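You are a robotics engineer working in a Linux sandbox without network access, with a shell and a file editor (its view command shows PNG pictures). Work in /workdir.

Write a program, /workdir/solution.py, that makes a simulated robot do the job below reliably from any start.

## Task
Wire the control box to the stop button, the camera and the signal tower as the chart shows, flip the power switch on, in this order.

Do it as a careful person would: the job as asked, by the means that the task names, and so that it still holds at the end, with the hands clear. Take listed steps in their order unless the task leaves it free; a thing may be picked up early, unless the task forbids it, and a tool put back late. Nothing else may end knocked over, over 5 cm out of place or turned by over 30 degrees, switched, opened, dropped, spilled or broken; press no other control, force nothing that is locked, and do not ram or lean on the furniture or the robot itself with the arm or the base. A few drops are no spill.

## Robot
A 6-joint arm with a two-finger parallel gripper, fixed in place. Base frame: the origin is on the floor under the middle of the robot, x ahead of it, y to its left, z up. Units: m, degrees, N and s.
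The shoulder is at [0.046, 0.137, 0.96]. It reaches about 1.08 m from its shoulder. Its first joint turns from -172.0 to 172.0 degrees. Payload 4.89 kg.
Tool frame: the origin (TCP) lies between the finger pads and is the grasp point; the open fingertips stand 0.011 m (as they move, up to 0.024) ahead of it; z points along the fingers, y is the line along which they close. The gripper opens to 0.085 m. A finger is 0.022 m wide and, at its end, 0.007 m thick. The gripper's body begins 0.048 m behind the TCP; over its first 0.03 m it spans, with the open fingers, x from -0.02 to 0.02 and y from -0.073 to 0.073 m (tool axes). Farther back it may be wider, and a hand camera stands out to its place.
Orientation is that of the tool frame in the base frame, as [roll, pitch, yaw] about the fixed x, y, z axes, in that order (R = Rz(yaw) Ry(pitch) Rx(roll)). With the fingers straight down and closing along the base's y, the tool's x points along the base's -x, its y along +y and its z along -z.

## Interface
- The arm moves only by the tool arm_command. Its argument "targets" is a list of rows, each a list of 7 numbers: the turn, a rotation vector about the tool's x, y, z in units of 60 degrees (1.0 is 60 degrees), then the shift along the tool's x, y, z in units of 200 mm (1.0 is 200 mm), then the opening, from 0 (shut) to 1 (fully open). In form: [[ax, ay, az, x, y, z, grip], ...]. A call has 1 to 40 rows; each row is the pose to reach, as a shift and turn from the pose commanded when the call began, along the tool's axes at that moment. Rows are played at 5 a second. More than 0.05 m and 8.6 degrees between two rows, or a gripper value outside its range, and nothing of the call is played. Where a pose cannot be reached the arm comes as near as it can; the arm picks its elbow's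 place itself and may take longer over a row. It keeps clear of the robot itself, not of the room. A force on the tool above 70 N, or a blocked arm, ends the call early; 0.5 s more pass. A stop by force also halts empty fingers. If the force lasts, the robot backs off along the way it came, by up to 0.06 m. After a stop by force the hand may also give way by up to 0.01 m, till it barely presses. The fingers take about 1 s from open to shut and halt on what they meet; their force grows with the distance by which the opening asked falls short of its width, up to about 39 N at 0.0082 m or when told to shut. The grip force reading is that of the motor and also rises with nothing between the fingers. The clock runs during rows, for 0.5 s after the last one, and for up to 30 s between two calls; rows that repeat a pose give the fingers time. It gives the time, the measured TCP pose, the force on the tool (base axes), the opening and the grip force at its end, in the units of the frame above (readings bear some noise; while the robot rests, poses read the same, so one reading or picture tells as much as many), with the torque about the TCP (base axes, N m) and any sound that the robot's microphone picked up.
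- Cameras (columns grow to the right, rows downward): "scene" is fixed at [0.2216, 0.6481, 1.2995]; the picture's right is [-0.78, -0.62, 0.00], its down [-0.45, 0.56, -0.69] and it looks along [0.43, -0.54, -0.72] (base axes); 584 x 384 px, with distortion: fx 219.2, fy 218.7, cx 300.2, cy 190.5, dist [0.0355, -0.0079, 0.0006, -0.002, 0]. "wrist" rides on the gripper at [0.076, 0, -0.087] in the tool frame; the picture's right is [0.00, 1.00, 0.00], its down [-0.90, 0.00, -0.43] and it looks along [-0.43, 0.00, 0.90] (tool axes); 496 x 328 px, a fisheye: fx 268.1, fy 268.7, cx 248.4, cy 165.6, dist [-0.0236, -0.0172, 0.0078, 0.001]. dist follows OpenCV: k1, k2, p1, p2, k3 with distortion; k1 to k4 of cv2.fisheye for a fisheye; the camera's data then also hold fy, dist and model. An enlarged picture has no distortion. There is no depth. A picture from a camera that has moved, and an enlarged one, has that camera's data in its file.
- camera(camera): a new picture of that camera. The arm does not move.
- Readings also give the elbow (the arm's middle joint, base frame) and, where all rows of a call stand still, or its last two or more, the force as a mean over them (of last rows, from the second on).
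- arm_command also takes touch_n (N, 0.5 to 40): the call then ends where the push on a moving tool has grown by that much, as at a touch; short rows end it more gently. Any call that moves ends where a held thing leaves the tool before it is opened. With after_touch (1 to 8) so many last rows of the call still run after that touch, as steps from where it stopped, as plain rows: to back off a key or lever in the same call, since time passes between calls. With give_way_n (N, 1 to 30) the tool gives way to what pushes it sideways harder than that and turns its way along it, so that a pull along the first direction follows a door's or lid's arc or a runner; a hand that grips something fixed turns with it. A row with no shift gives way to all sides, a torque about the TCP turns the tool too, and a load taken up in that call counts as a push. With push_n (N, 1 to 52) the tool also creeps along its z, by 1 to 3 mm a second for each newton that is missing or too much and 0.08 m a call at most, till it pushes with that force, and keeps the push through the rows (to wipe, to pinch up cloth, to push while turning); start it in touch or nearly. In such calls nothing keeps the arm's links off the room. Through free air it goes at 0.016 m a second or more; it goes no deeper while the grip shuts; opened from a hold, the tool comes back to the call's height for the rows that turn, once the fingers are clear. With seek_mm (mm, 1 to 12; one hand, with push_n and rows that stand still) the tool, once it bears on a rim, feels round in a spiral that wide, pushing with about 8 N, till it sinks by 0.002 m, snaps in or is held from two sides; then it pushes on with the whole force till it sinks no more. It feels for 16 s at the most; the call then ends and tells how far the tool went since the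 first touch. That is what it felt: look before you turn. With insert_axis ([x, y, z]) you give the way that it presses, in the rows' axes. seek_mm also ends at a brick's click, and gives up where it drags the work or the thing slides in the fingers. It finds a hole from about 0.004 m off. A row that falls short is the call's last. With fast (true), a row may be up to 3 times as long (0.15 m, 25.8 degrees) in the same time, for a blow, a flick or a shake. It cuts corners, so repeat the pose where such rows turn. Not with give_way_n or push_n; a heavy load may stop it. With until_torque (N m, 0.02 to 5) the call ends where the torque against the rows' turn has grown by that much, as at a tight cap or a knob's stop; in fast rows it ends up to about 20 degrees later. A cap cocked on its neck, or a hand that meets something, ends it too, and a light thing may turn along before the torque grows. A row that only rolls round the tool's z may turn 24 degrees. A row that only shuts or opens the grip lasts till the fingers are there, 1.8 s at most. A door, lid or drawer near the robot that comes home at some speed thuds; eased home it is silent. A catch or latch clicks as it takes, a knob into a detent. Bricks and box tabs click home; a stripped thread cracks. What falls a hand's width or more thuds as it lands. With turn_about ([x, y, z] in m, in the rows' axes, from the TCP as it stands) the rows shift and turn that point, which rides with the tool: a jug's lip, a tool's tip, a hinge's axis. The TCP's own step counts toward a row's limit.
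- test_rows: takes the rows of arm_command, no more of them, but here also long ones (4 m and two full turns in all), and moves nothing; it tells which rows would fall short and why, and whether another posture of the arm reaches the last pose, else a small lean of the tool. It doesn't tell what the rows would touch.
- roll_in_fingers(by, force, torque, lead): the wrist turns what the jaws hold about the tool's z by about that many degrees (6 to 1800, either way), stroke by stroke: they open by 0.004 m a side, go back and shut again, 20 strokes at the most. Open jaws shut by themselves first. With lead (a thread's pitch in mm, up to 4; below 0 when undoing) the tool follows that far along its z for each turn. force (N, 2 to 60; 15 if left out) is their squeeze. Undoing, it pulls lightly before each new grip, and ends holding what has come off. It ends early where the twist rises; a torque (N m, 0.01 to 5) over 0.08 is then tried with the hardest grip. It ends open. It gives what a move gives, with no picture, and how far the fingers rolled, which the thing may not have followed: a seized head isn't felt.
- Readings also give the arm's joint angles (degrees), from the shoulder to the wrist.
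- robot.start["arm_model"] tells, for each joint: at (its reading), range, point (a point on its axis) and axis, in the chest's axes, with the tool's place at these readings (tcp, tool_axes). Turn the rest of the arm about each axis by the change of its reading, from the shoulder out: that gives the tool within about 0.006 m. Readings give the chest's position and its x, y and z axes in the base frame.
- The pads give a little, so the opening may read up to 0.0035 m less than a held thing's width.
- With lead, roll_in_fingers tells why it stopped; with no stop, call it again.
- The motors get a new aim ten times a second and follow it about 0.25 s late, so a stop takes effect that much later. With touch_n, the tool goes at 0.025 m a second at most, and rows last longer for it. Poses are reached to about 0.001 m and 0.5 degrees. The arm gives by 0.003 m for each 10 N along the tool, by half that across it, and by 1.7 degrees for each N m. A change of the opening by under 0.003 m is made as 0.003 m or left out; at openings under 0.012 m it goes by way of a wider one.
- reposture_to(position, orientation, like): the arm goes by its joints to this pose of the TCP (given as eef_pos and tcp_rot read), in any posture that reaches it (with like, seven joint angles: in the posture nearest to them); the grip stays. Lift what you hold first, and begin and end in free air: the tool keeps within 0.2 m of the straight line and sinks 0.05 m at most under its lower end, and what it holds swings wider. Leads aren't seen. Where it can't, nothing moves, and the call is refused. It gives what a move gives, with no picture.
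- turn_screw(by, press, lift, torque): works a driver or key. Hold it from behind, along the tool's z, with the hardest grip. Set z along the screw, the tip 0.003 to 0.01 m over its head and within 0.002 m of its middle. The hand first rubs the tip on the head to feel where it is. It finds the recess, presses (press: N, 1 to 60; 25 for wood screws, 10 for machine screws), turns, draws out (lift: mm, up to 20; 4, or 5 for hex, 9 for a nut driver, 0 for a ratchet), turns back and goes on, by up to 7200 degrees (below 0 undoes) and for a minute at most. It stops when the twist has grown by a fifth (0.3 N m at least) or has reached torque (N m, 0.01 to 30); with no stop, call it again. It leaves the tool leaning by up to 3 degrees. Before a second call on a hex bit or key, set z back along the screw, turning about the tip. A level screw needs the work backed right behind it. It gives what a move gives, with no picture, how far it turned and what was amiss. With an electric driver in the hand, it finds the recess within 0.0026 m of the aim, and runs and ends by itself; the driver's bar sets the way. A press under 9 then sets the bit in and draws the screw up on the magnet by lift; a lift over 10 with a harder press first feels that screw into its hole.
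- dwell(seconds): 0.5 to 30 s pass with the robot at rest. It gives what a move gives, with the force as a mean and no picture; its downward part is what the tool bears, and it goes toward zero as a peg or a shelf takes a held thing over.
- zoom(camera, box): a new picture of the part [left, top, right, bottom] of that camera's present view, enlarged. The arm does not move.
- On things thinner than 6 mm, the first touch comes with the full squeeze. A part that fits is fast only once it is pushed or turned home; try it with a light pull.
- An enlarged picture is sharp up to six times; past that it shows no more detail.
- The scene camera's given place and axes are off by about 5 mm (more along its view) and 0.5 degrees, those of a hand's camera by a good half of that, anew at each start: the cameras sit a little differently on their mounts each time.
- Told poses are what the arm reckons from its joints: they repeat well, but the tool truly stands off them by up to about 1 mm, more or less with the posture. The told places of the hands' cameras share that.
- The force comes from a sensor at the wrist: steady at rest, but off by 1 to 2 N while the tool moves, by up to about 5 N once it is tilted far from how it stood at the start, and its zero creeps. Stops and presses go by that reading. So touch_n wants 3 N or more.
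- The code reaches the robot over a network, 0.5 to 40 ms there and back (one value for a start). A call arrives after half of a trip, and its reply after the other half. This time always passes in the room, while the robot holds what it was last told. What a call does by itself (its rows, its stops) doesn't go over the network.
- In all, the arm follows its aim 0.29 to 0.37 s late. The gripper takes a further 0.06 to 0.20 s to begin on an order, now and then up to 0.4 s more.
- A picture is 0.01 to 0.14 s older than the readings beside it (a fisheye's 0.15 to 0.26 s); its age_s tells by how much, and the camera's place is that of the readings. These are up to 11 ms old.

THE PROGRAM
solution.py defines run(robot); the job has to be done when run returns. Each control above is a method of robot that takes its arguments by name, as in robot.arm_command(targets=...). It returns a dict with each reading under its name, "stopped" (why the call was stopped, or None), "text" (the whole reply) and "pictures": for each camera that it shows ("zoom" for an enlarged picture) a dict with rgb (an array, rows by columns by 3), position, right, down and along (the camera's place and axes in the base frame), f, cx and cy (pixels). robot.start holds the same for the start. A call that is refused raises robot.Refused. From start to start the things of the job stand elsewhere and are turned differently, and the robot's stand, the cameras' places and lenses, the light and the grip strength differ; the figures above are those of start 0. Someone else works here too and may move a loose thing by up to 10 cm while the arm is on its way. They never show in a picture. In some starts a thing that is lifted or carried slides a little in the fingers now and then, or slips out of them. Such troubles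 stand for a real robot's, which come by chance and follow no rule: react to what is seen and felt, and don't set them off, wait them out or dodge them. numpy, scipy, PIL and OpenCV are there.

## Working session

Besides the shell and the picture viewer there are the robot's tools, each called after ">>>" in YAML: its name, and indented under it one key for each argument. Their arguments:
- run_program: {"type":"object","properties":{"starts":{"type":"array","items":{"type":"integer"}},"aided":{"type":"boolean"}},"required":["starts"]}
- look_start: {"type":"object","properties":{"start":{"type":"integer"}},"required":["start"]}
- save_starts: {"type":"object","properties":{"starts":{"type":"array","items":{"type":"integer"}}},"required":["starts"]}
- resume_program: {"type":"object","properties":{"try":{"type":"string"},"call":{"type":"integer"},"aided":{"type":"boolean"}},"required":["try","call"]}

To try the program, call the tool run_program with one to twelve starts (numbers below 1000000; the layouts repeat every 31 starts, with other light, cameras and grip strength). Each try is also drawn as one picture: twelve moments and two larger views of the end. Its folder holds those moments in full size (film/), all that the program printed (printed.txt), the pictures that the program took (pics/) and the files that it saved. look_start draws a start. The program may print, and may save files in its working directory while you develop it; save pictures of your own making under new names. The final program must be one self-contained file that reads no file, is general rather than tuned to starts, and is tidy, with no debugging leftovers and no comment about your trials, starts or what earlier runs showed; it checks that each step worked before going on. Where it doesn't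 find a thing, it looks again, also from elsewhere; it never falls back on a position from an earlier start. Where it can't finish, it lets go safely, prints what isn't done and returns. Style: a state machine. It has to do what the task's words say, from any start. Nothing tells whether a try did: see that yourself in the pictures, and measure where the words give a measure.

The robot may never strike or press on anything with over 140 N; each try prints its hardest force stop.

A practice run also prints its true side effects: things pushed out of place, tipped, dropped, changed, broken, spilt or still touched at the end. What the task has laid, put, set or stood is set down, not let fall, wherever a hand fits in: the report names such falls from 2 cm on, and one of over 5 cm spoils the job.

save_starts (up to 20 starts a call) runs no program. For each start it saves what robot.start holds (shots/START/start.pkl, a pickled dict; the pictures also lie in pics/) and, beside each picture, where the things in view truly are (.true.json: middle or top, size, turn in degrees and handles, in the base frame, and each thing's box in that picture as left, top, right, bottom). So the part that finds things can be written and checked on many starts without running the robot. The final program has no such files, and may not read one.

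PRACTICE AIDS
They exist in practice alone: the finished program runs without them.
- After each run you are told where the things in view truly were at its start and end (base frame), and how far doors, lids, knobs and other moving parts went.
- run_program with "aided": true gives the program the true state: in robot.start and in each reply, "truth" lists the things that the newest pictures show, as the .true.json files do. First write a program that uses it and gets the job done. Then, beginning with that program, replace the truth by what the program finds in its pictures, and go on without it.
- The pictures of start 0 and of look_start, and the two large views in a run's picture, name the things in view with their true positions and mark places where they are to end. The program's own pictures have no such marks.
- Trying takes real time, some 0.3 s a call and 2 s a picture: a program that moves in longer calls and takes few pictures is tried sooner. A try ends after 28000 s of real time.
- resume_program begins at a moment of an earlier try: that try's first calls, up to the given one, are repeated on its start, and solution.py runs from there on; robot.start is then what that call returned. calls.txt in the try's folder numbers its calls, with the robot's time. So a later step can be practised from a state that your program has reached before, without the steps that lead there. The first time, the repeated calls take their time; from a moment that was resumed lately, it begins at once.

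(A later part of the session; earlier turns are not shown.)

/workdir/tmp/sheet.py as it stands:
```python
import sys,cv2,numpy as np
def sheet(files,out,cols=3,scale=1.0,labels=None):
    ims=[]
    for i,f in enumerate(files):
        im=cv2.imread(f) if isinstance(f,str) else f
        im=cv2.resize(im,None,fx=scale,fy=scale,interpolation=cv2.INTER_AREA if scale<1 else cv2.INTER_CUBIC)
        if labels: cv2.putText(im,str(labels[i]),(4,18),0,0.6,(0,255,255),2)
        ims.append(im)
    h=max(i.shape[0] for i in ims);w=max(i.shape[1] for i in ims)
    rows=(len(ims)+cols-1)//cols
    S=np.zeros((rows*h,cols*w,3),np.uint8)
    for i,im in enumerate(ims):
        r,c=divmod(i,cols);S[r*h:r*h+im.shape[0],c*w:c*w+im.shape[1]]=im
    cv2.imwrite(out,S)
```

```bash
cd /workdir && cat > tmp/rs.py <<'E'
import sys,glob;sys.path[:0]=['/workdir/tmp']
from sheet import sheet
# rs.py kind run [from to]
kind,run=sys.argv[1:3]
fs=sorted(glob.glob(f'/workdir/runs/{run}/{kind}*.jpg'))
if len(sys.argv)>3: fs=[f for f in fs if int(sys.argv[3])<=int(f[-7:-4])<=int(sys.argv[4])]
sheet(fs,'/workdir/tmp/a.png',*((3,0.55) if kind=='map' else (6,0.5)))
E
grep -v '^#' runs/013_start0/log.txt | grep -v 'plug?' | cut -c1-190 | head -190; python3 tmp/rs.py map 013_start0
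```

```text
STATE find_rig
STATE survey_sockets
   survey Frame(origin=array([0.54666667, 0.59468935, 0.7416997 ]), yaw=np.float64(-0.04550921985495345)) [-0.  -1.3 -3.1 -0.9  3.9 -3.2] 31
STATE look_over
   map [] {'red': [(-323, -89, 170), (32, -129, -19)], 'blue': [(-151, -137, -170), (248, -79, 9)], 'yellow': [(-93, -217, 180), (372, -195, 0)]}
STATE choose
STATE hover_over_plug
   fit red 0.97 [-316.1  -93.2    7.8] 175.8 moved [-8.4  1.8  0.4] TRUE-est [ 0.5 -0.  -2.6] dh=0.3 tilt=90 pitch=0.7
STATE take_plug
   short -1.7
STATE carry_to_socket
STATE aim
   fit red 0.9 [-264.9  -56.    38.5] 90.5 moved [ 1.3 -0.8 -1.2] TRUE-est [-0.9  0.7 -2.3] dh=-1.4 tilt=92 pitch=3.0
   held [  0.8  -0.8 -20.4] -16.5 0.2 socket [-0.2  0.   0.9]
STATE push_home
   miss [ 1.1 -0.  -0.2]
   miss [-0.4  0.   0. ]
   miss [-0.4  0.   0. ]
   push -1.0 -1.0 [ 0.2 -0.2 -0.3]  TRUE-est [-1.4  1.4 -1.4] dh=-0.2 tilt=89 pitch=0.0
   push 3.0 1.7 [-0.7  3.4 -1.3]  TRUE-est [-1.1  1.5 -2.4] dh=-0.2 tilt=89 pitch=-0.2
   push 7.0 4.2 [-1.5  9.5 -1.7]  TRUE-est [-0.6  1.3 -1.3] dh=-0.1 tilt=89 pitch=-0.4
   push 9.5 4.8 [-1.4 14.5 -2.4]  TRUE-est [-1.2  1.4 -1.4] dh=0.9 tilt=88 pitch=-0.7
   push 12.0 5.8 [-1.4 19.7 -3.1]  TRUE-est [-1.2  1.4 -1.5] dh=0.9 tilt=88 pitch=-1.0
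   push 14.5 9.9 [-1.8 15.2 -2.7] snap TRUE-est [-1.3  1.5 -1.3] dh=0.9 tilt=88 pitch=-0.8
STATE let_go_of_plug
   fit red 0.99 [-265.7  -16.9   40. ] 89.9 moved [1.5 0.6 0.1] TRUE-est [-2.   1.  -1.7] dh=0.1 tilt=89 pitch=0.3
STATE look_over
   map ['OUT'] {'red': [(32, -125, -10)], 'blue': [(-151, -137, 180), (248, -79, 9)], 'yellow': [(-93, -217, 180), (372, -195, 0)]}
STATE choose
STATE pull_cord
   tug Tug(colour='red', grasp=Grasp(pose=Pose(position=array([-0.03345142, -0.11604763,  0.024     ]), heading=2.7493564550467275, tilt=0.0, lean=0.0), opening=0.016), goal=Pose(position=ar
STATE look_over
   map ['OUT'] {'red': [(-125, -213, 19)], 'blue': [(-303, -205, 180), (88, -125, 19)], 'yellow': [(-93, -219, -170), (372, -195, 0)]}
STATE choose
STATE hover_over_plug
   fit red 0.9 [-122.  -210.3    7.7] 30.6 moved [5.1 2.1 0.3] TRUE-est [-2.3  0.2 -2.4] dh=0.4 tilt=90 pitch=0.6
STATE pull_cord
   tug Tug(colour='red', grasp=Grasp(pose=Pose(position=array([-0.16377979, -0.22994909,  0.024     ]), heading=26.89368827279706, tilt=0.0, lean=0.0), opening=0.016), goal=Pose(position=arr
STATE look_over
   map ['OUT'] {'red': [(-163, -241, 19)], 'blue': [(-303, -207, 180), (88, -125, 19)], 'yellow': [(-93, -219, -170), (372, -195, 0)]}
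STATE choose
STATE hover_over_plug
   fit red 0.91 [-159.9 -241.3    7.6] 21.1 moved [ 4.1 -0.8  0.2] TRUE-est [-2.4  0.3 -1.2] dh=0.9 tilt=90 pitch=-1.6
STATE take_plug
   short -1.9
STATE carry_to_socket
STATE aim
   fit red 0.89 [-139.9  -59.2   40.2] 90.7 moved [-1.9 -0.8 -0. ] TRUE-est [-0.6  0.7 -2. ] dh=0.4 tilt=92 pitch=1.9
   held [ -1.2  -0.8 -18.9] -19.9 0.6 socket [-0.2  0.   0.6]
STATE push_home
   miss [ 0.5  0.  -0.4]
   miss [-0.1 -0.   0.8]
   miss [-0.2 -0.  -0.3]
   push -1.0 -0.6 [-0.4 -0.   0. ]  TRUE-est [-0.7  1.4 -1.3] dh=-0.0 tilt=90 pitch=0.0
   push 3.0 2.0 [-0.1  3.8  1. ]  TRUE-est [-0.3  1.6 -2. ] dh=-0.1 tilt=90 pitch=-0.3
   push 7.0 4.1 [0.7 8.5 0.4]  TRUE-est [-0.4  1.5 -2.4] dh=-0.1 tilt=89 pitch=-0.5
   push 9.5 5.3 [ 0.2 12.4  0.4]  TRUE-est [-0.6  1.4 -2.1] dh=-0.9 tilt=89 pitch=-0.7
   push 12.0 9.3 [0.6 9.6 1. ] snap TRUE-est [-0.6  1.5 -2.2] dh=-0.0 tilt=89 pitch=-0.6
STATE let_go_of_plug
   fit red 0.96 [-140.5  -17.3   40. ] 89.9 moved [1.2 0.5 0.1] TRUE-est [-1.5  1.2 -1.7] dh=0.2 tilt=90 pitch=0.3
STATE look_over
   map ['OUT', 'STOP'] {'red': [], 'blue': [(-303, -207, 180), (88, -125, 19)], 'yellow': [(-93, -219, -170), (372, -195, 0)]}
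STATE choose
STATE hover_over_plug
   fit blue 0.96 [-300.9 -207.3    6.3] 177.4 moved [-3.1 -0.7 -0.2] TRUE-est [ 0.6 -0.1 -1.8] dh=-0.4 tilt=90 pitch=-2.4
STATE take_plug
   short -1.9
STATE carry_to_socket
STATE aim
   fit blue 0.89 [-40.2 -63.1  39.9] 91.1 moved [-2.1  0.4  1. ] TRUE-est [ 2.4  0.3 -3.5] dh=-0.1 tilt=93 pitch=-0.5
   held [ -1.4   0.4 -18.6] -23.1 0.9 socket [-0.6  0.   0.5]
STATE push_home
   miss [ 0.6 -0.   0.8]
   miss [-0.4 -0.  -0.6]
   miss [ 0.4 -0.   0.5]
   push -1.0 -0.6 [ 2.1  2.  -0.5]  TRUE-est [ 2.3 -0.5 -3.5] dh=-0.2 tilt=94 pitch=0.1
   push 3.0 1.7 [ 4.6  7.6 -1.8]  TRUE-est [ 2.1  0.3 -4.1] dh=-0.4 tilt=93 pitch=-0.1
   push 5.5 4.1 [ 3.4  7.4 -1.9]  TRUE-est [ 1.7  0.3 -3.2] dh=-0.2 tilt=94 pitch=-0.1
   push 8.0 4.8 [ 5.3 14.9 -2.8]  TRUE-est [ 2.   0.3 -3.5] dh=-0.4 tilt=93 pitch=-0.5
   push 10.5 5.3 [ 6.8 19.2 -2.8]  TRUE-est [ 2.5  0.4 -3.6] dh=-0.4 tilt=93 pitch=-0.7
   push 13.0 6.1 [ 7.6 22.7 -3.3]  TRUE-est [ 1.6  0.4 -3.4] dh=-0.4 tilt=93 pitch=-0.9
   push 15.5 7.0 [ 7.4 28.  -4.1]  TRUE-est [ 1.8  0.3 -3.7] dh=-0.3 tilt=92 pitch=-1.3
   push 18.0 9.5 [ 7.4 26.5 -6. ]  TRUE-est [ 2.3  0.4 -3.7] dh=-0.3 tilt=93 pitch=-1.3
   push 20.5 10.9 [ 8.1 29.7 -6.4] snap TRUE-est [ 1.9  0.3 -4. ] dh=-0.4 tilt=92 pitch=-1.6
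STATE let_go_of_plug
   fit blue 0.97 [-40.4 -17.9  39.9] 90.1 moved [0.5 0.4 0. ] TRUE-est [-0.8  1.3 -2.6] dh=-0.0 tilt=92 pitch=0.2
STATE look_over
   map ['OUT', 'STOP', 'CAM'] {'red': [], 'blue': [(166, -85, 70)], 'yellow': [(-95, -219, 170), (372, -191, 0)]}
STATE choose
STATE hover_over_plug
   fit blue 0.96 [164.5 -88.6   6.9] 69.5 moved [-3.   0.5  0.4] TRUE-est [-0.9  0.6 -2.6] dh=0.6 tilt=90 pitch=-0.1
STATE take_plug
   short -1.7
STATE carry_to_socket
STATE aim
   fit blue 0.92 [140.4 -59.8  39.8] 90.0 moved [ 0.7 -0.3 -0.3] TRUE-est [-1.8  1.  -1.5] dh=0.0 tilt=90 pitch=0.2
   held [ -1.2  -0.3 -19.9] -19.8 0.0 socket [-0.4  0.   0.7]
STATE push_home
   miss [-0.3 -0.   0.5]
   miss [-0.5 -0.  -0.8]
   miss [ 1.2 -0.   0.5]
   push -1.0 -0.4 [ 0.1 -0.4  0.6]  TRUE-est [-1.7  1.  -1.9] dh=0.0 tilt=90 pitch=0.2
   push 3.0 3.4 [0.6 0.6 2.1]  TRUE-est [-1.5  0.3 -1.9] dh=-0.0 tilt=90 pitch=-0.1
   push 7.0 5.1 [2.4 6.5 2.1]  TRUE-est [-1.2  1.2 -1.9] dh=-0.1 tilt=89 pitch=-0.4
   push 9.5 7.8 [2.1 6.2 1.3]  TRUE-est [-0.9  1.2 -1.9] dh=-0.1 tilt=89 pitch=-0.4
   push 12.0 8.6 [ 4.  11.7  0.5]  TRUE-est [-1.7  1.  -2. ] dh=-0.1 tilt=89 pitch=-0.6
   push 14.5 9.5 [ 3.8 15.5  0.4]  TRUE-est [-1.6  1.2 -1.9] dh=-0.0 tilt=89 pitch=-0.8
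   push 17.0 13.6 [ 4.6 14.6  1.8] snap TRUE-est [-0.7  1.3 -2. ] dh=-0.1 tilt=89 pitch=-0.7
STATE let_go_of_plug
   fit blue 0.97 [139.8 -17.1  40.1] 90.4 moved [1.3 0.2 0. ] TRUE-est [-1.4  1.4 -1.8] dh=-0.3 tilt=90 pitch=-0.0
STATE look_over
   map ['OUT', 'STOP', 'CAM', 'NET'] {'red': [], 'blue': [], 'yellow': [(-93, -221, 170), (372, -191, 0)]}
STATE choose
STATE hover_over_plug
   fit yellow 0.94 [ -93.3 -222.1    7.9] 167.3 moved [-0.8 -0.   0.5] TRUE-est [ 0.2  0.4 -1.7] dh=-0.2 tilt=90 pitch=1.2
STATE take_plug
   short -1.9
SETBACK take_plug the yellow plug does not sit square in the fingers
STATE recover
STATE look_over
   map ['OUT', 'STOP', 'CAM', 'NET'] {'red': [], 'blue': [], 'yellow': [(-93, -221, 170), (372, -191, 0)]}
STATE choose
STATE hover_over_plug
   fit yellow 0.94 [ -92.9 -221.9    8. ] 167.8 moved [-1.1 -0.3  0.6] TRUE-est [ 0.5  0.7 -1.7] dh=-0.7 tilt=90 pitch=1.3
STATE take_plug
   short -1.8
SETBACK take_plug the yellow plug does not sit square in the fingers
STATE recover
STATE look_over
   map ['OUT', 'STOP', 'CAM', 'NET'] {'red': [], 'blue': [], 'yellow': [(-93, -219, 170), (374, -191, 9)]}
STATE choose
STATE hover_over_plug
   fit yellow 0.95 [ -93.2 -220.6    7.9] 166.3 moved [-0.9  0.5  0.5] TRUE-est [ 0.1  0.9 -1.6] dh=1.7 tilt=90 pitch=0.7
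STATE take_plug
   short -1.7
STATE carry_to_socket
STATE aim
   fit yellow 0.93 [ 10.2 -56.5  39.5] 91.2 moved [ 0.4 -0.5  0.2] TRUE-est [-0.1  0.8 -2.2] dh=0.8 tilt=88 pitch=-0.8
   held [  1.3  -0.5 -19.3] -20.1 1.1 socket [-0.1  0.   0.6]
STATE push_home
   miss [ 0.  -0.   0.5]
   miss [ 0.  -0.   0.5]
   miss [ 0.  -0.  -0.4]
   push -1.0 -0.4 [ 0.3  0.8 -1.2]  TRUE-est [ 0.3  1.3 -1.7] dh=-0.2 tilt=89 pitch=-0.1
   push 3.0 1.7 [ 0.2  5.4 -1.9]  TRUE-est [ 0.1  1.2 -2.5] dh=-0.1 tilt=89 pitch=-0.4
   push 5.5 2.8 [ 2.3 10.3 -2.3]  TRUE-est [ 0.   1.  -2.7] dh=0.3 tilt=89 pitch=-0.4
   push 8.0 3.9 [ 4.3 13.2 -2.9]  TRUE-est [-0.1  1.3 -2.9] dh=0.2 tilt=89 pitch=-0.4
   push 10.5 5.0 [ 5.7 18.6 -4.1]  TRUE-est [-0.2  1.4 -2.9] dh=0.1 tilt=89 pitch=-0.7
   push 13.0 5.8 [ 5.7 22.5 -6. ]  TRUE-est [ 0.   1.2 -2.9] dh=0.1 tilt=89 pitch=-0.7
   push 15.5 9.3 [ 4.6 19.1 -3.1] snap TRUE-est [-0.5  1.4 -2.6] dh=0.1 tilt=89 pitch=-0.5
STATE let_go_of_plug
   fit yellow 0.99 [  9.5 -17.2  40.2] 89.7 moved [1.4 0.5 0.1] TRUE-est [-1.5  1.2 -1.9] dh=0.4 tilt=90 pitch=0.4
STATE look_over
   map ['OUT', 'STOP', 'CAM', 'NET', 'LAMP'] {'red': [], 'blue': [], 'yellow': [(382, -193, 9)]}
STATE choose
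STATE hover_over_plug
   fit yellow 0.92 [ 373.7 -194.7    7.9] 10.2 moved [-8.4  0.7  0.5] TRUE-est [-2.1  0.2 -1.6] dh=-0.2 tilt=90 pitch=-0.1
STATE take_plug
   short -1.7
STATE carry_to_socket
STATE aim
   fit yellow 0.91 [265.6 -58.1  40.5] 90.0 moved [-1.5 -0.7  0.3] TRUE-est [-0.4  1.3 -2.2] dh=-1.0 tilt=90 pitch=1.2
   held [ -2.4  -0.7 -18. ] -18.9 -0.3 socket [-0.1  0.   0.5]
STATE push_home
   miss [ 0.4 -0.  -0.1]
   miss [-1.  -0.   0.1]
   miss [ 0.5 -0.   0.1]
   push -1.0 0.1 [-0.   0.1  0.4]  TRUE-est [-1.1  0.9 -2.5] dh=-1.0 tilt=89 pitch=0.0
   push 3.0 2.0 [3.  5.6 0.1]  TRUE-est [-1.   0.9 -2. ] dh=-1.0 tilt=89 pitch=-0.3
   push 5.5 2.8 [ 4.5  8.7 -0.7]  TRUE-est [-0.7  1.1 -2.1] dh=-1.1 tilt=88 pitch=-0.4
   push 8.0 4.1 [ 6.3 12.1 -2.8]  TRUE-est [-0.1  0.9 -1.9] dh=-1.1 tilt=88 pitch=-0.5
   push 10.5 4.9 [ 7.1 18.  -2.9]  TRUE-est [-0.8  1.  -2. ] dh=-1.1 tilt=88 pitch=-0.7
   push 13.0 5.4 [ 8.6 21.9 -3.8]  TRUE-est [-0.4  1.  -2.2] dh=-1.1 tilt=88 pitch=-0.8
   push 15.5 9.9 [ 8.3 18.8 -2.9] snap TRUE-est [-0.9  1.1 -2.2] dh=-1.1 tilt=88 pitch=-0.6
STATE let_go_of_plug
   fit yellow 0.93 [264.2 -17.1  40.3] 90.8 moved [1.4 0.8 0.1] TRUE-est [-1.4  0.8 -2. ] dh=-0.8 tilt=89 pitch=0.1
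STATE look_over
   map ['OUT', 'STOP', 'CAM', 'NET', 'LAMP', 'IN'] {'red': [], 'blue': [], 'yellow': []}
STATE choose
STATE check_wiring
STATE switch_on
   rocker -0.0017997011571768834 -0.004999701157176864
STATE withdraw
real 629 pics 41
```

View /workdir/tmp/a.png

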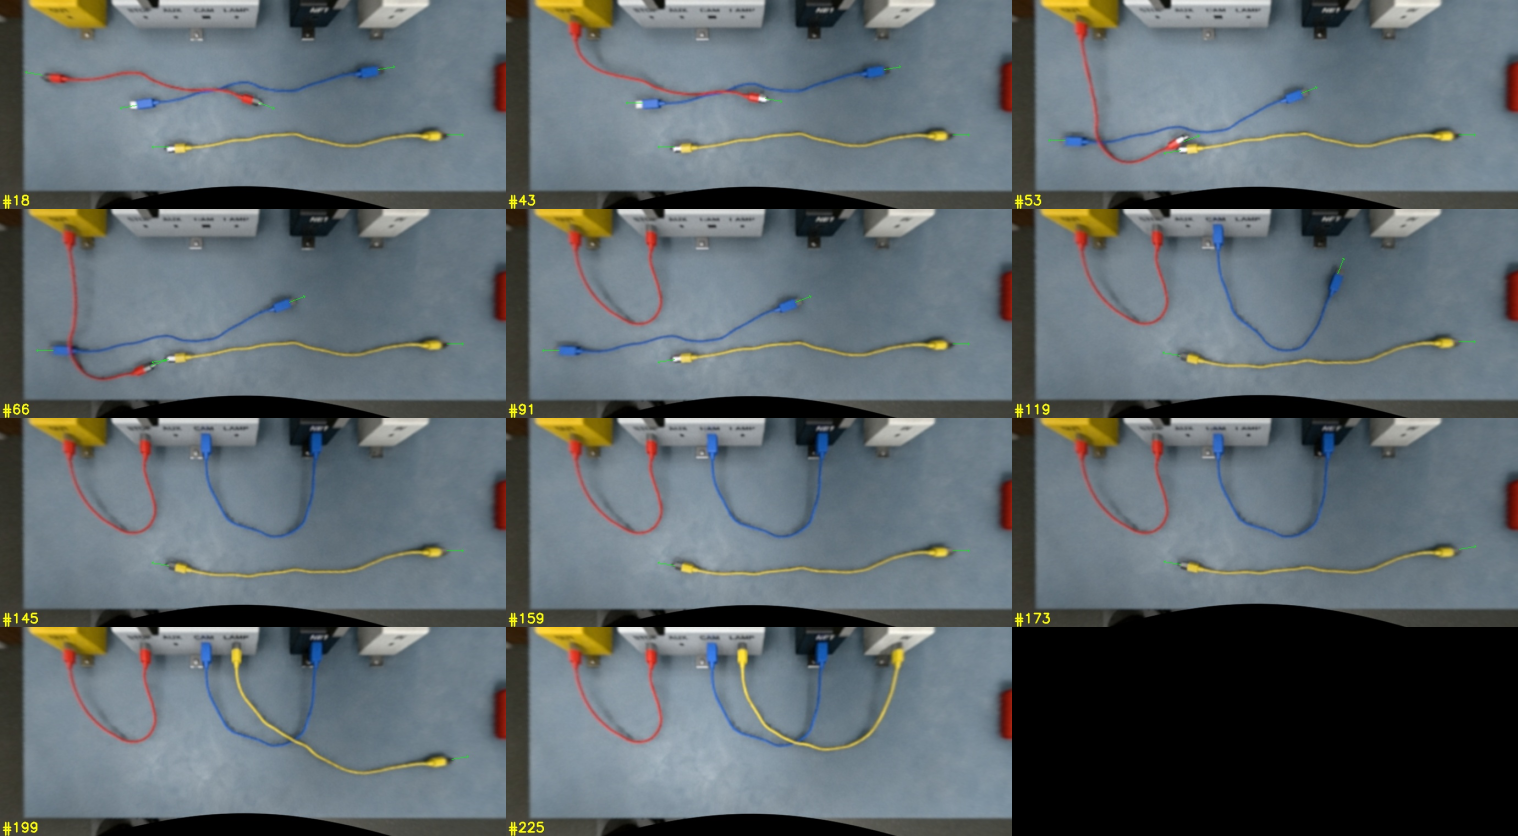

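```bash
cd /workdir && awk '/^#4[4-9] |^#5[0-9] |^#6[0-6] |^#14[6-9] |^#15[0-5] |^#16[4-9] |^#17[8-9] |^#18[0-6] |^#22[6-9] |^#23/' runs/013_start0/log.txt | cut -c1-210; python3 tmp/rs.py fit 013_start0
```

```text
#23 t=33.7 rows=9 p=[0.2369, 0.5017, 0.7663] r=[180.0, 20.2, -4.4] F=[0.6, -0.8, -0.2] w=0.03 j7=-128.9 el=113.4  stopped in row 9: the force on the tool changed by as much as was asked; the commanded pose now 
#44 t=70.3 rows=15 p=[0.5129, 0.4787, 0.8251] r=[-179.9, -0.2, -177.2] F=[0.43, 0.26, -0.24] w=0.016 j7=32.1 el=94.2   
#45 t=72.8 rows=5 p=[0.5132, 0.4788, 0.7778] r=[-180.0, -0.2, -177.2] F=[0.0, 0.2, 0.4] w=0.016 j7=32.1 el=95.6   
#46 t=75.3 rows=9 p=[0.513, 0.4786, 0.7646] r=[-179.9, -0.2, -177.2] F=[0.2, 0.1, 0.2] w=0.016 j7=32.1 el=95.8  stopped in row 9: the force on the tool changed by as much as was asked; the commanded pose now li
#47 t=76.3 rows=2 p=[0.513, 0.4786, 0.7646] r=[-179.9, -0.2, -177.2] F=[0.0, 0.3, -0.1] w=0.016 j7=32.1 el=95.8   
#48 t=78.3 rows=4 p=[0.513, 0.4786, 0.7647] r=[-179.9, -0.2, -177.2] F=[0.04, 0.15, 0.07] w=0.0035 j7=32.1 el=95.8   
#49 t=87.3 rows=12 p=[0.3658, 0.3937, 0.7702] r=[-179.9, -0.2, -177.2] F=[0.2, 0.2, -0.3] w=0.0035 j7=33.8 el=124.0   
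#50 t=89.1 rows=4 p=[0.3658, 0.3936, 0.7701] r=[-179.9, -0.2, -177.2] F=[0.35, 0.07, -0.48] w=0.0164 j7=33.8 el=124.1   
#51 t=90.3 rows=3 p=[0.3654, 0.3934, 0.8315] r=[-179.9, -0.2, -177.2] F=[0.1, -0.2, -0.2] w=0.0164 j7=33.8 el=122.0   
#52 t=93.9 rows=15 p=[0.5663, 0.4816, 1.0277] r=[-180.0, -5.3, -90.0] F=[-0.37, -0.23, 0.29] w=0.0846 j7=-55.8 el=67.6   
#53 camera
#54 t=98.2 rows=13 p=[0.414, 0.379, 0.8277] r=[179.9, 20.2, -160.1] F=[-0.66, 0.83, 0.2] w=0.03 j7=13.5 el=131.6   
#55 zoom
#56 t=99.2 rows=1 p=[0.4138, 0.3787, 0.8314] r=[179.9, 20.1, -160.0] F=[-0.4, 1.1, -0.4] w=0.03 j7=13.5 el=131.5   
#57 t=101.0 rows=6 p=[0.3828, 0.3653, 0.8258] r=[180.0, -0.2, -153.1] F=[-0.07, 0.04, 0.0] w=0.016 j7=5.7 el=123.9   
#58 t=103.5 rows=5 p=[0.3824, 0.3649, 0.7777] r=[180.0, -0.2, -153.1] F=[0.5, 0.2, 0.3] w=0.016 j7=5.7 el=125.7   
#59 t=105.9 rows=9 p=[0.3826, 0.365, 0.7646] r=[180.0, -0.2, -153.1] F=[-0.2, -0.4, 0.2] w=0.016 j7=5.7 el=126.0  stopped in row 9: the force on the tool changed by as much as was asked; the commanded pose now 
#60 t=106.9 rows=2 p=[0.3826, 0.365, 0.7646] r=[180.0, -0.2, -153.1] F=[0.1, -0.1, -0.4] w=0.016 j7=5.7 el=126.0   
#61 t=108.9 rows=4 p=[0.3827, 0.365, 0.7647] r=[180.0, -0.2, -153.1] F=[0.1, -0.21, -0.22] w=0.0027 j7=5.7 el=126.0   
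#62 t=113.2 rows=6 p=[0.3394, 0.3398, 0.7693] r=[180.0, -0.2, -153.1] F=[-0.4, 0.5, -0.2] w=0.0027 j7=6.0 el=133.5   
#63 t=115.2 rows=4 p=[0.3394, 0.3399, 0.7694] r=[180.0, -0.2, -153.1] F=[-0.22, 0.52, -0.29] w=0.0156 j7=6.0 el=133.5   
#64 t=116.4 rows=3 p=[0.3391, 0.3396, 0.8314] r=[180.0, -0.1, -153.1] F=[-0.3, 0.4, -0.3] w=0.0156 j7=6.0 el=131.2   
#65 t=119.4 rows=12 p=[0.5661, 0.4827, 1.0269] r=[-180.0, -5.5, -90.0] F=[0.12, -0.08, -0.21] w=0.085 j7=-55.7 el=67.4   
#66 camera
#146 t=260.2 rows=15 p=[0.4594, 0.3722, 0.8281] r=[180.0, 20.0, -10.0] F=[0.98, -0.11, -0.58] w=0.03 j7=-147.9 el=103.9   
#147 zoom
#148 t=261.7 rows=4 p=[0.46, 0.3715, 0.7986] r=[-180.0, 20.0, -12.6] F=[0.85, -0.77, -0.88] w=0.03 j7=-145.8 el=105.5   
#149 t=263.1 rows=2 p=[0.4602, 0.3715, 0.7801] r=[-180.0, 20.1, -12.6] F=[0.1, -1.2, -1.1] w=0.03 j7=-145.8 el=106.1   
#150 t=265.6 rows=9 p=[0.4604, 0.3716, 0.7661] r=[-180.0, 20.0, -12.6] F=[0.6, -0.9, -0.2] w=0.03 j7=-145.8 el=106.4  stopped in row 9: the force on the tool changed by as much as was asked; the commanded pose 
#151 t=266.6 rows=2 p=[0.4603, 0.3716, 0.7671] r=[-180.0, 20.0, -12.6] F=[0.6, -1.0, -0.4] w=0.03 j7=-145.8 el=106.4   
#152 t=268.6 rows=4 p=[0.4603, 0.3716, 0.7671] r=[-180.0, 20.0, -12.6] F=[0.74, -0.91, -0.43] w=0.016 j7=-145.8 el=106.4   
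#153 t=269.4 rows=1 p=[0.4603, 0.3716, 0.7671] r=[-180.0, 20.0, -12.6] F=[0.7, -0.94, -0.4] w=0.016 j7=-145.8 el=106.4   
#154 t=270.5 rows=2 p=[0.4607, 0.3719, 0.7779] r=[-180.0, 20.0, -12.6] F=[0.7, -0.1, -0.9] w=0.016 j7=-145.8 el=106.0   
#155 t=272.5 rows=8 p=[0.4607, 0.3718, 0.767] r=[180.0, 20.1, -12.6] F=[0.5, -0.3, -0.2] w=0.016 j7=-145.8 el=106.3  stopped in row 8: the force on the tool changed by as much as was asked; the commanded pose n
#164 t=288.3 rows=9 p=[0.4604, 0.3722, 0.7662] r=[-180.0, 20.0, -12.0] F=[0.5, -0.6, 0.0] w=0.0304 j7=-146.2 el=106.3  stopped in row 9: the force on the tool changed by as much as was asked; the commanded pose
#165 t=289.3 rows=2 p=[0.4608, 0.3728, 0.7671] r=[-180.0, 20.0, -12.0] F=[0.4, -0.4, -0.2] w=0.0304 j7=-146.1 el=106.1   
#166 t=291.3 rows=4 p=[0.4608, 0.3728, 0.7672] r=[-180.0, 20.0, -12.0] F=[0.33, -0.24, 0.01] w=0.016 j7=-146.1 el=106.1   
#167 t=292.1 rows=1 p=[0.4608, 0.3728, 0.7672] r=[-180.0, 20.0, -12.0] F=[0.33, -0.25, 0.08] w=0.016 j7=-146.1 el=106.1   
#168 t=293.2 rows=2 p=[0.4609, 0.3728, 0.7778] r=[-180.0, 20.0, -12.0] F=[1.2, -0.2, -1.1] w=0.016 j7=-146.1 el=105.9   
#169 t=295.2 rows=8 p=[0.4608, 0.3729, 0.7672] r=[-180.0, 20.0, -12.0] F=[0.6, -0.4, -0.5] w=0.016 j7=-146.1 el=106.1  stopped in row 8: the force on the tool changed by as much as was asked; the commanded pose
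#178 t=310.9 rows=9 p=[0.4602, 0.3733, 0.7663] r=[180.0, 20.2, -13.7] F=[0.7, -0.1, 0.3] w=0.03 j7=-144.8 el=106.4  stopped in row 9: the force on the tool changed by as much as was asked; the commanded pose no
#179 t=311.9 rows=2 p=[0.4609, 0.3739, 0.7672] r=[180.0, 20.2, -13.7] F=[0.4, -0.2, -1.0] w=0.03 j7=-144.7 el=106.2   
#180 t=313.9 rows=4 p=[0.4609, 0.3738, 0.7674] r=[180.0, 20.2, -13.6] F=[0.46, -0.45, -0.62] w=0.0156 j7=-144.7 el=106.2   
#181 t=322.5 rows=15 p=[0.5561, 0.4905, 0.8116] r=[-179.9, 19.3, -89.9] F=[0.0, 0.8, -1.5] w=0.0152 j7=-61.1 el=98.3   
#182 t=324.5 rows=7 p=[0.5563, 0.5305, 0.799] r=[-179.9, 19.3, -89.8] F=[-0.25, 1.01, -0.43] w=0.0152 j7=-58.0 el=93.5   
#183 zoom
#184 t=326.5 rows=6 p=[0.5559, 0.5553, 0.7997] r=[-179.8, 19.9, -90.8] F=[-0.13, 1.31, -1.01] w=0.0152 j7=-55.1 el=90.7   
#185 t=327.7 rows=3 p=[0.5559, 0.5552, 0.7997] r=[-179.8, 19.9, -90.8] F=[-0.15, 1.29, -1.09] w=0.0152 j7=-55.1 el=90.7   
#186 t=328.9 rows=3 p=[0.5559, 0.5553, 0.8006] r=[-179.8, 19.9, -90.8] F=[0.01, 1.26, -1.16] w=0.0152 j7=-55.1 el=90.7   
#226 t=394.9 rows=9 p=[0.5543, 0.6325, 0.8888] r=[179.8, 0.0, -90.1] F=[0.06, 0.54, -0.07] w=0.0 j7=-47.5 el=58.5   
#227 t=396.6 rows=3 p=[0.5545, 0.6329, 0.8612] r=[179.8, 0.0, -90.1] F=[0.3, 0.6, -0.6] w=0.0 j7=-47.5 el=60.1   
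#228 t=399.2 rows=8 p=[0.5547, 0.6329, 0.8469] r=[179.8, 0.0, -90.1] F=[-0.2, 0.9, 1.7] w=0.0 j7=-47.5 el=60.9  stopped in row 8: the force on the tool changed by as much as was asked; the commanded pose now li
#229 t=400.4 rows=3 p=[0.5548, 0.6329, 0.8465] r=[179.9, 0.0, -90.1] F=[-0.25, 0.5, 4.11] w=0.0 j7=-47.5 el=61.0   
#230 t=401.6 rows=3 p=[0.5551, 0.6328, 0.8438] r=[179.9, 0.0, -90.1] F=[0.59, -0.12, 4.08] w=0.0 j7=-47.5 el=61.1 click  
#231 t=403.0 rows=4 p=[0.5547, 0.6327, 0.8618] r=[179.8, 0.0, -90.1] F=[-0.01, 0.57, -0.47] w=0.0 j7=-47.6 el=60.1   
#232 t=403.8 rows=1 p=[0.5548, 0.6327, 0.8607] r=[179.8, 0.0, -90.1] F=[0.2, 0.4, -0.9] w=0.0 j7=-47.6 el=60.2   
#233 t=406.6 rows=10 p=[0.5548, 0.6327, 0.8437] r=[179.8, 0.0, -90.1] F=[0.1, -0.1, 1.1] w=0.0 j7=-47.6 el=61.1  stopped in row 10: the force on the tool changed by as much as was asked; the commanded pose now 
#234 t=409.0 rows=9 p=[0.566, 0.4833, 1.028] r=[179.8, -5.6, -90.0] F=[-0.07, -0.5, -0.35] w=0.085 j7=-55.6 el=67.1   
#235 camera
```

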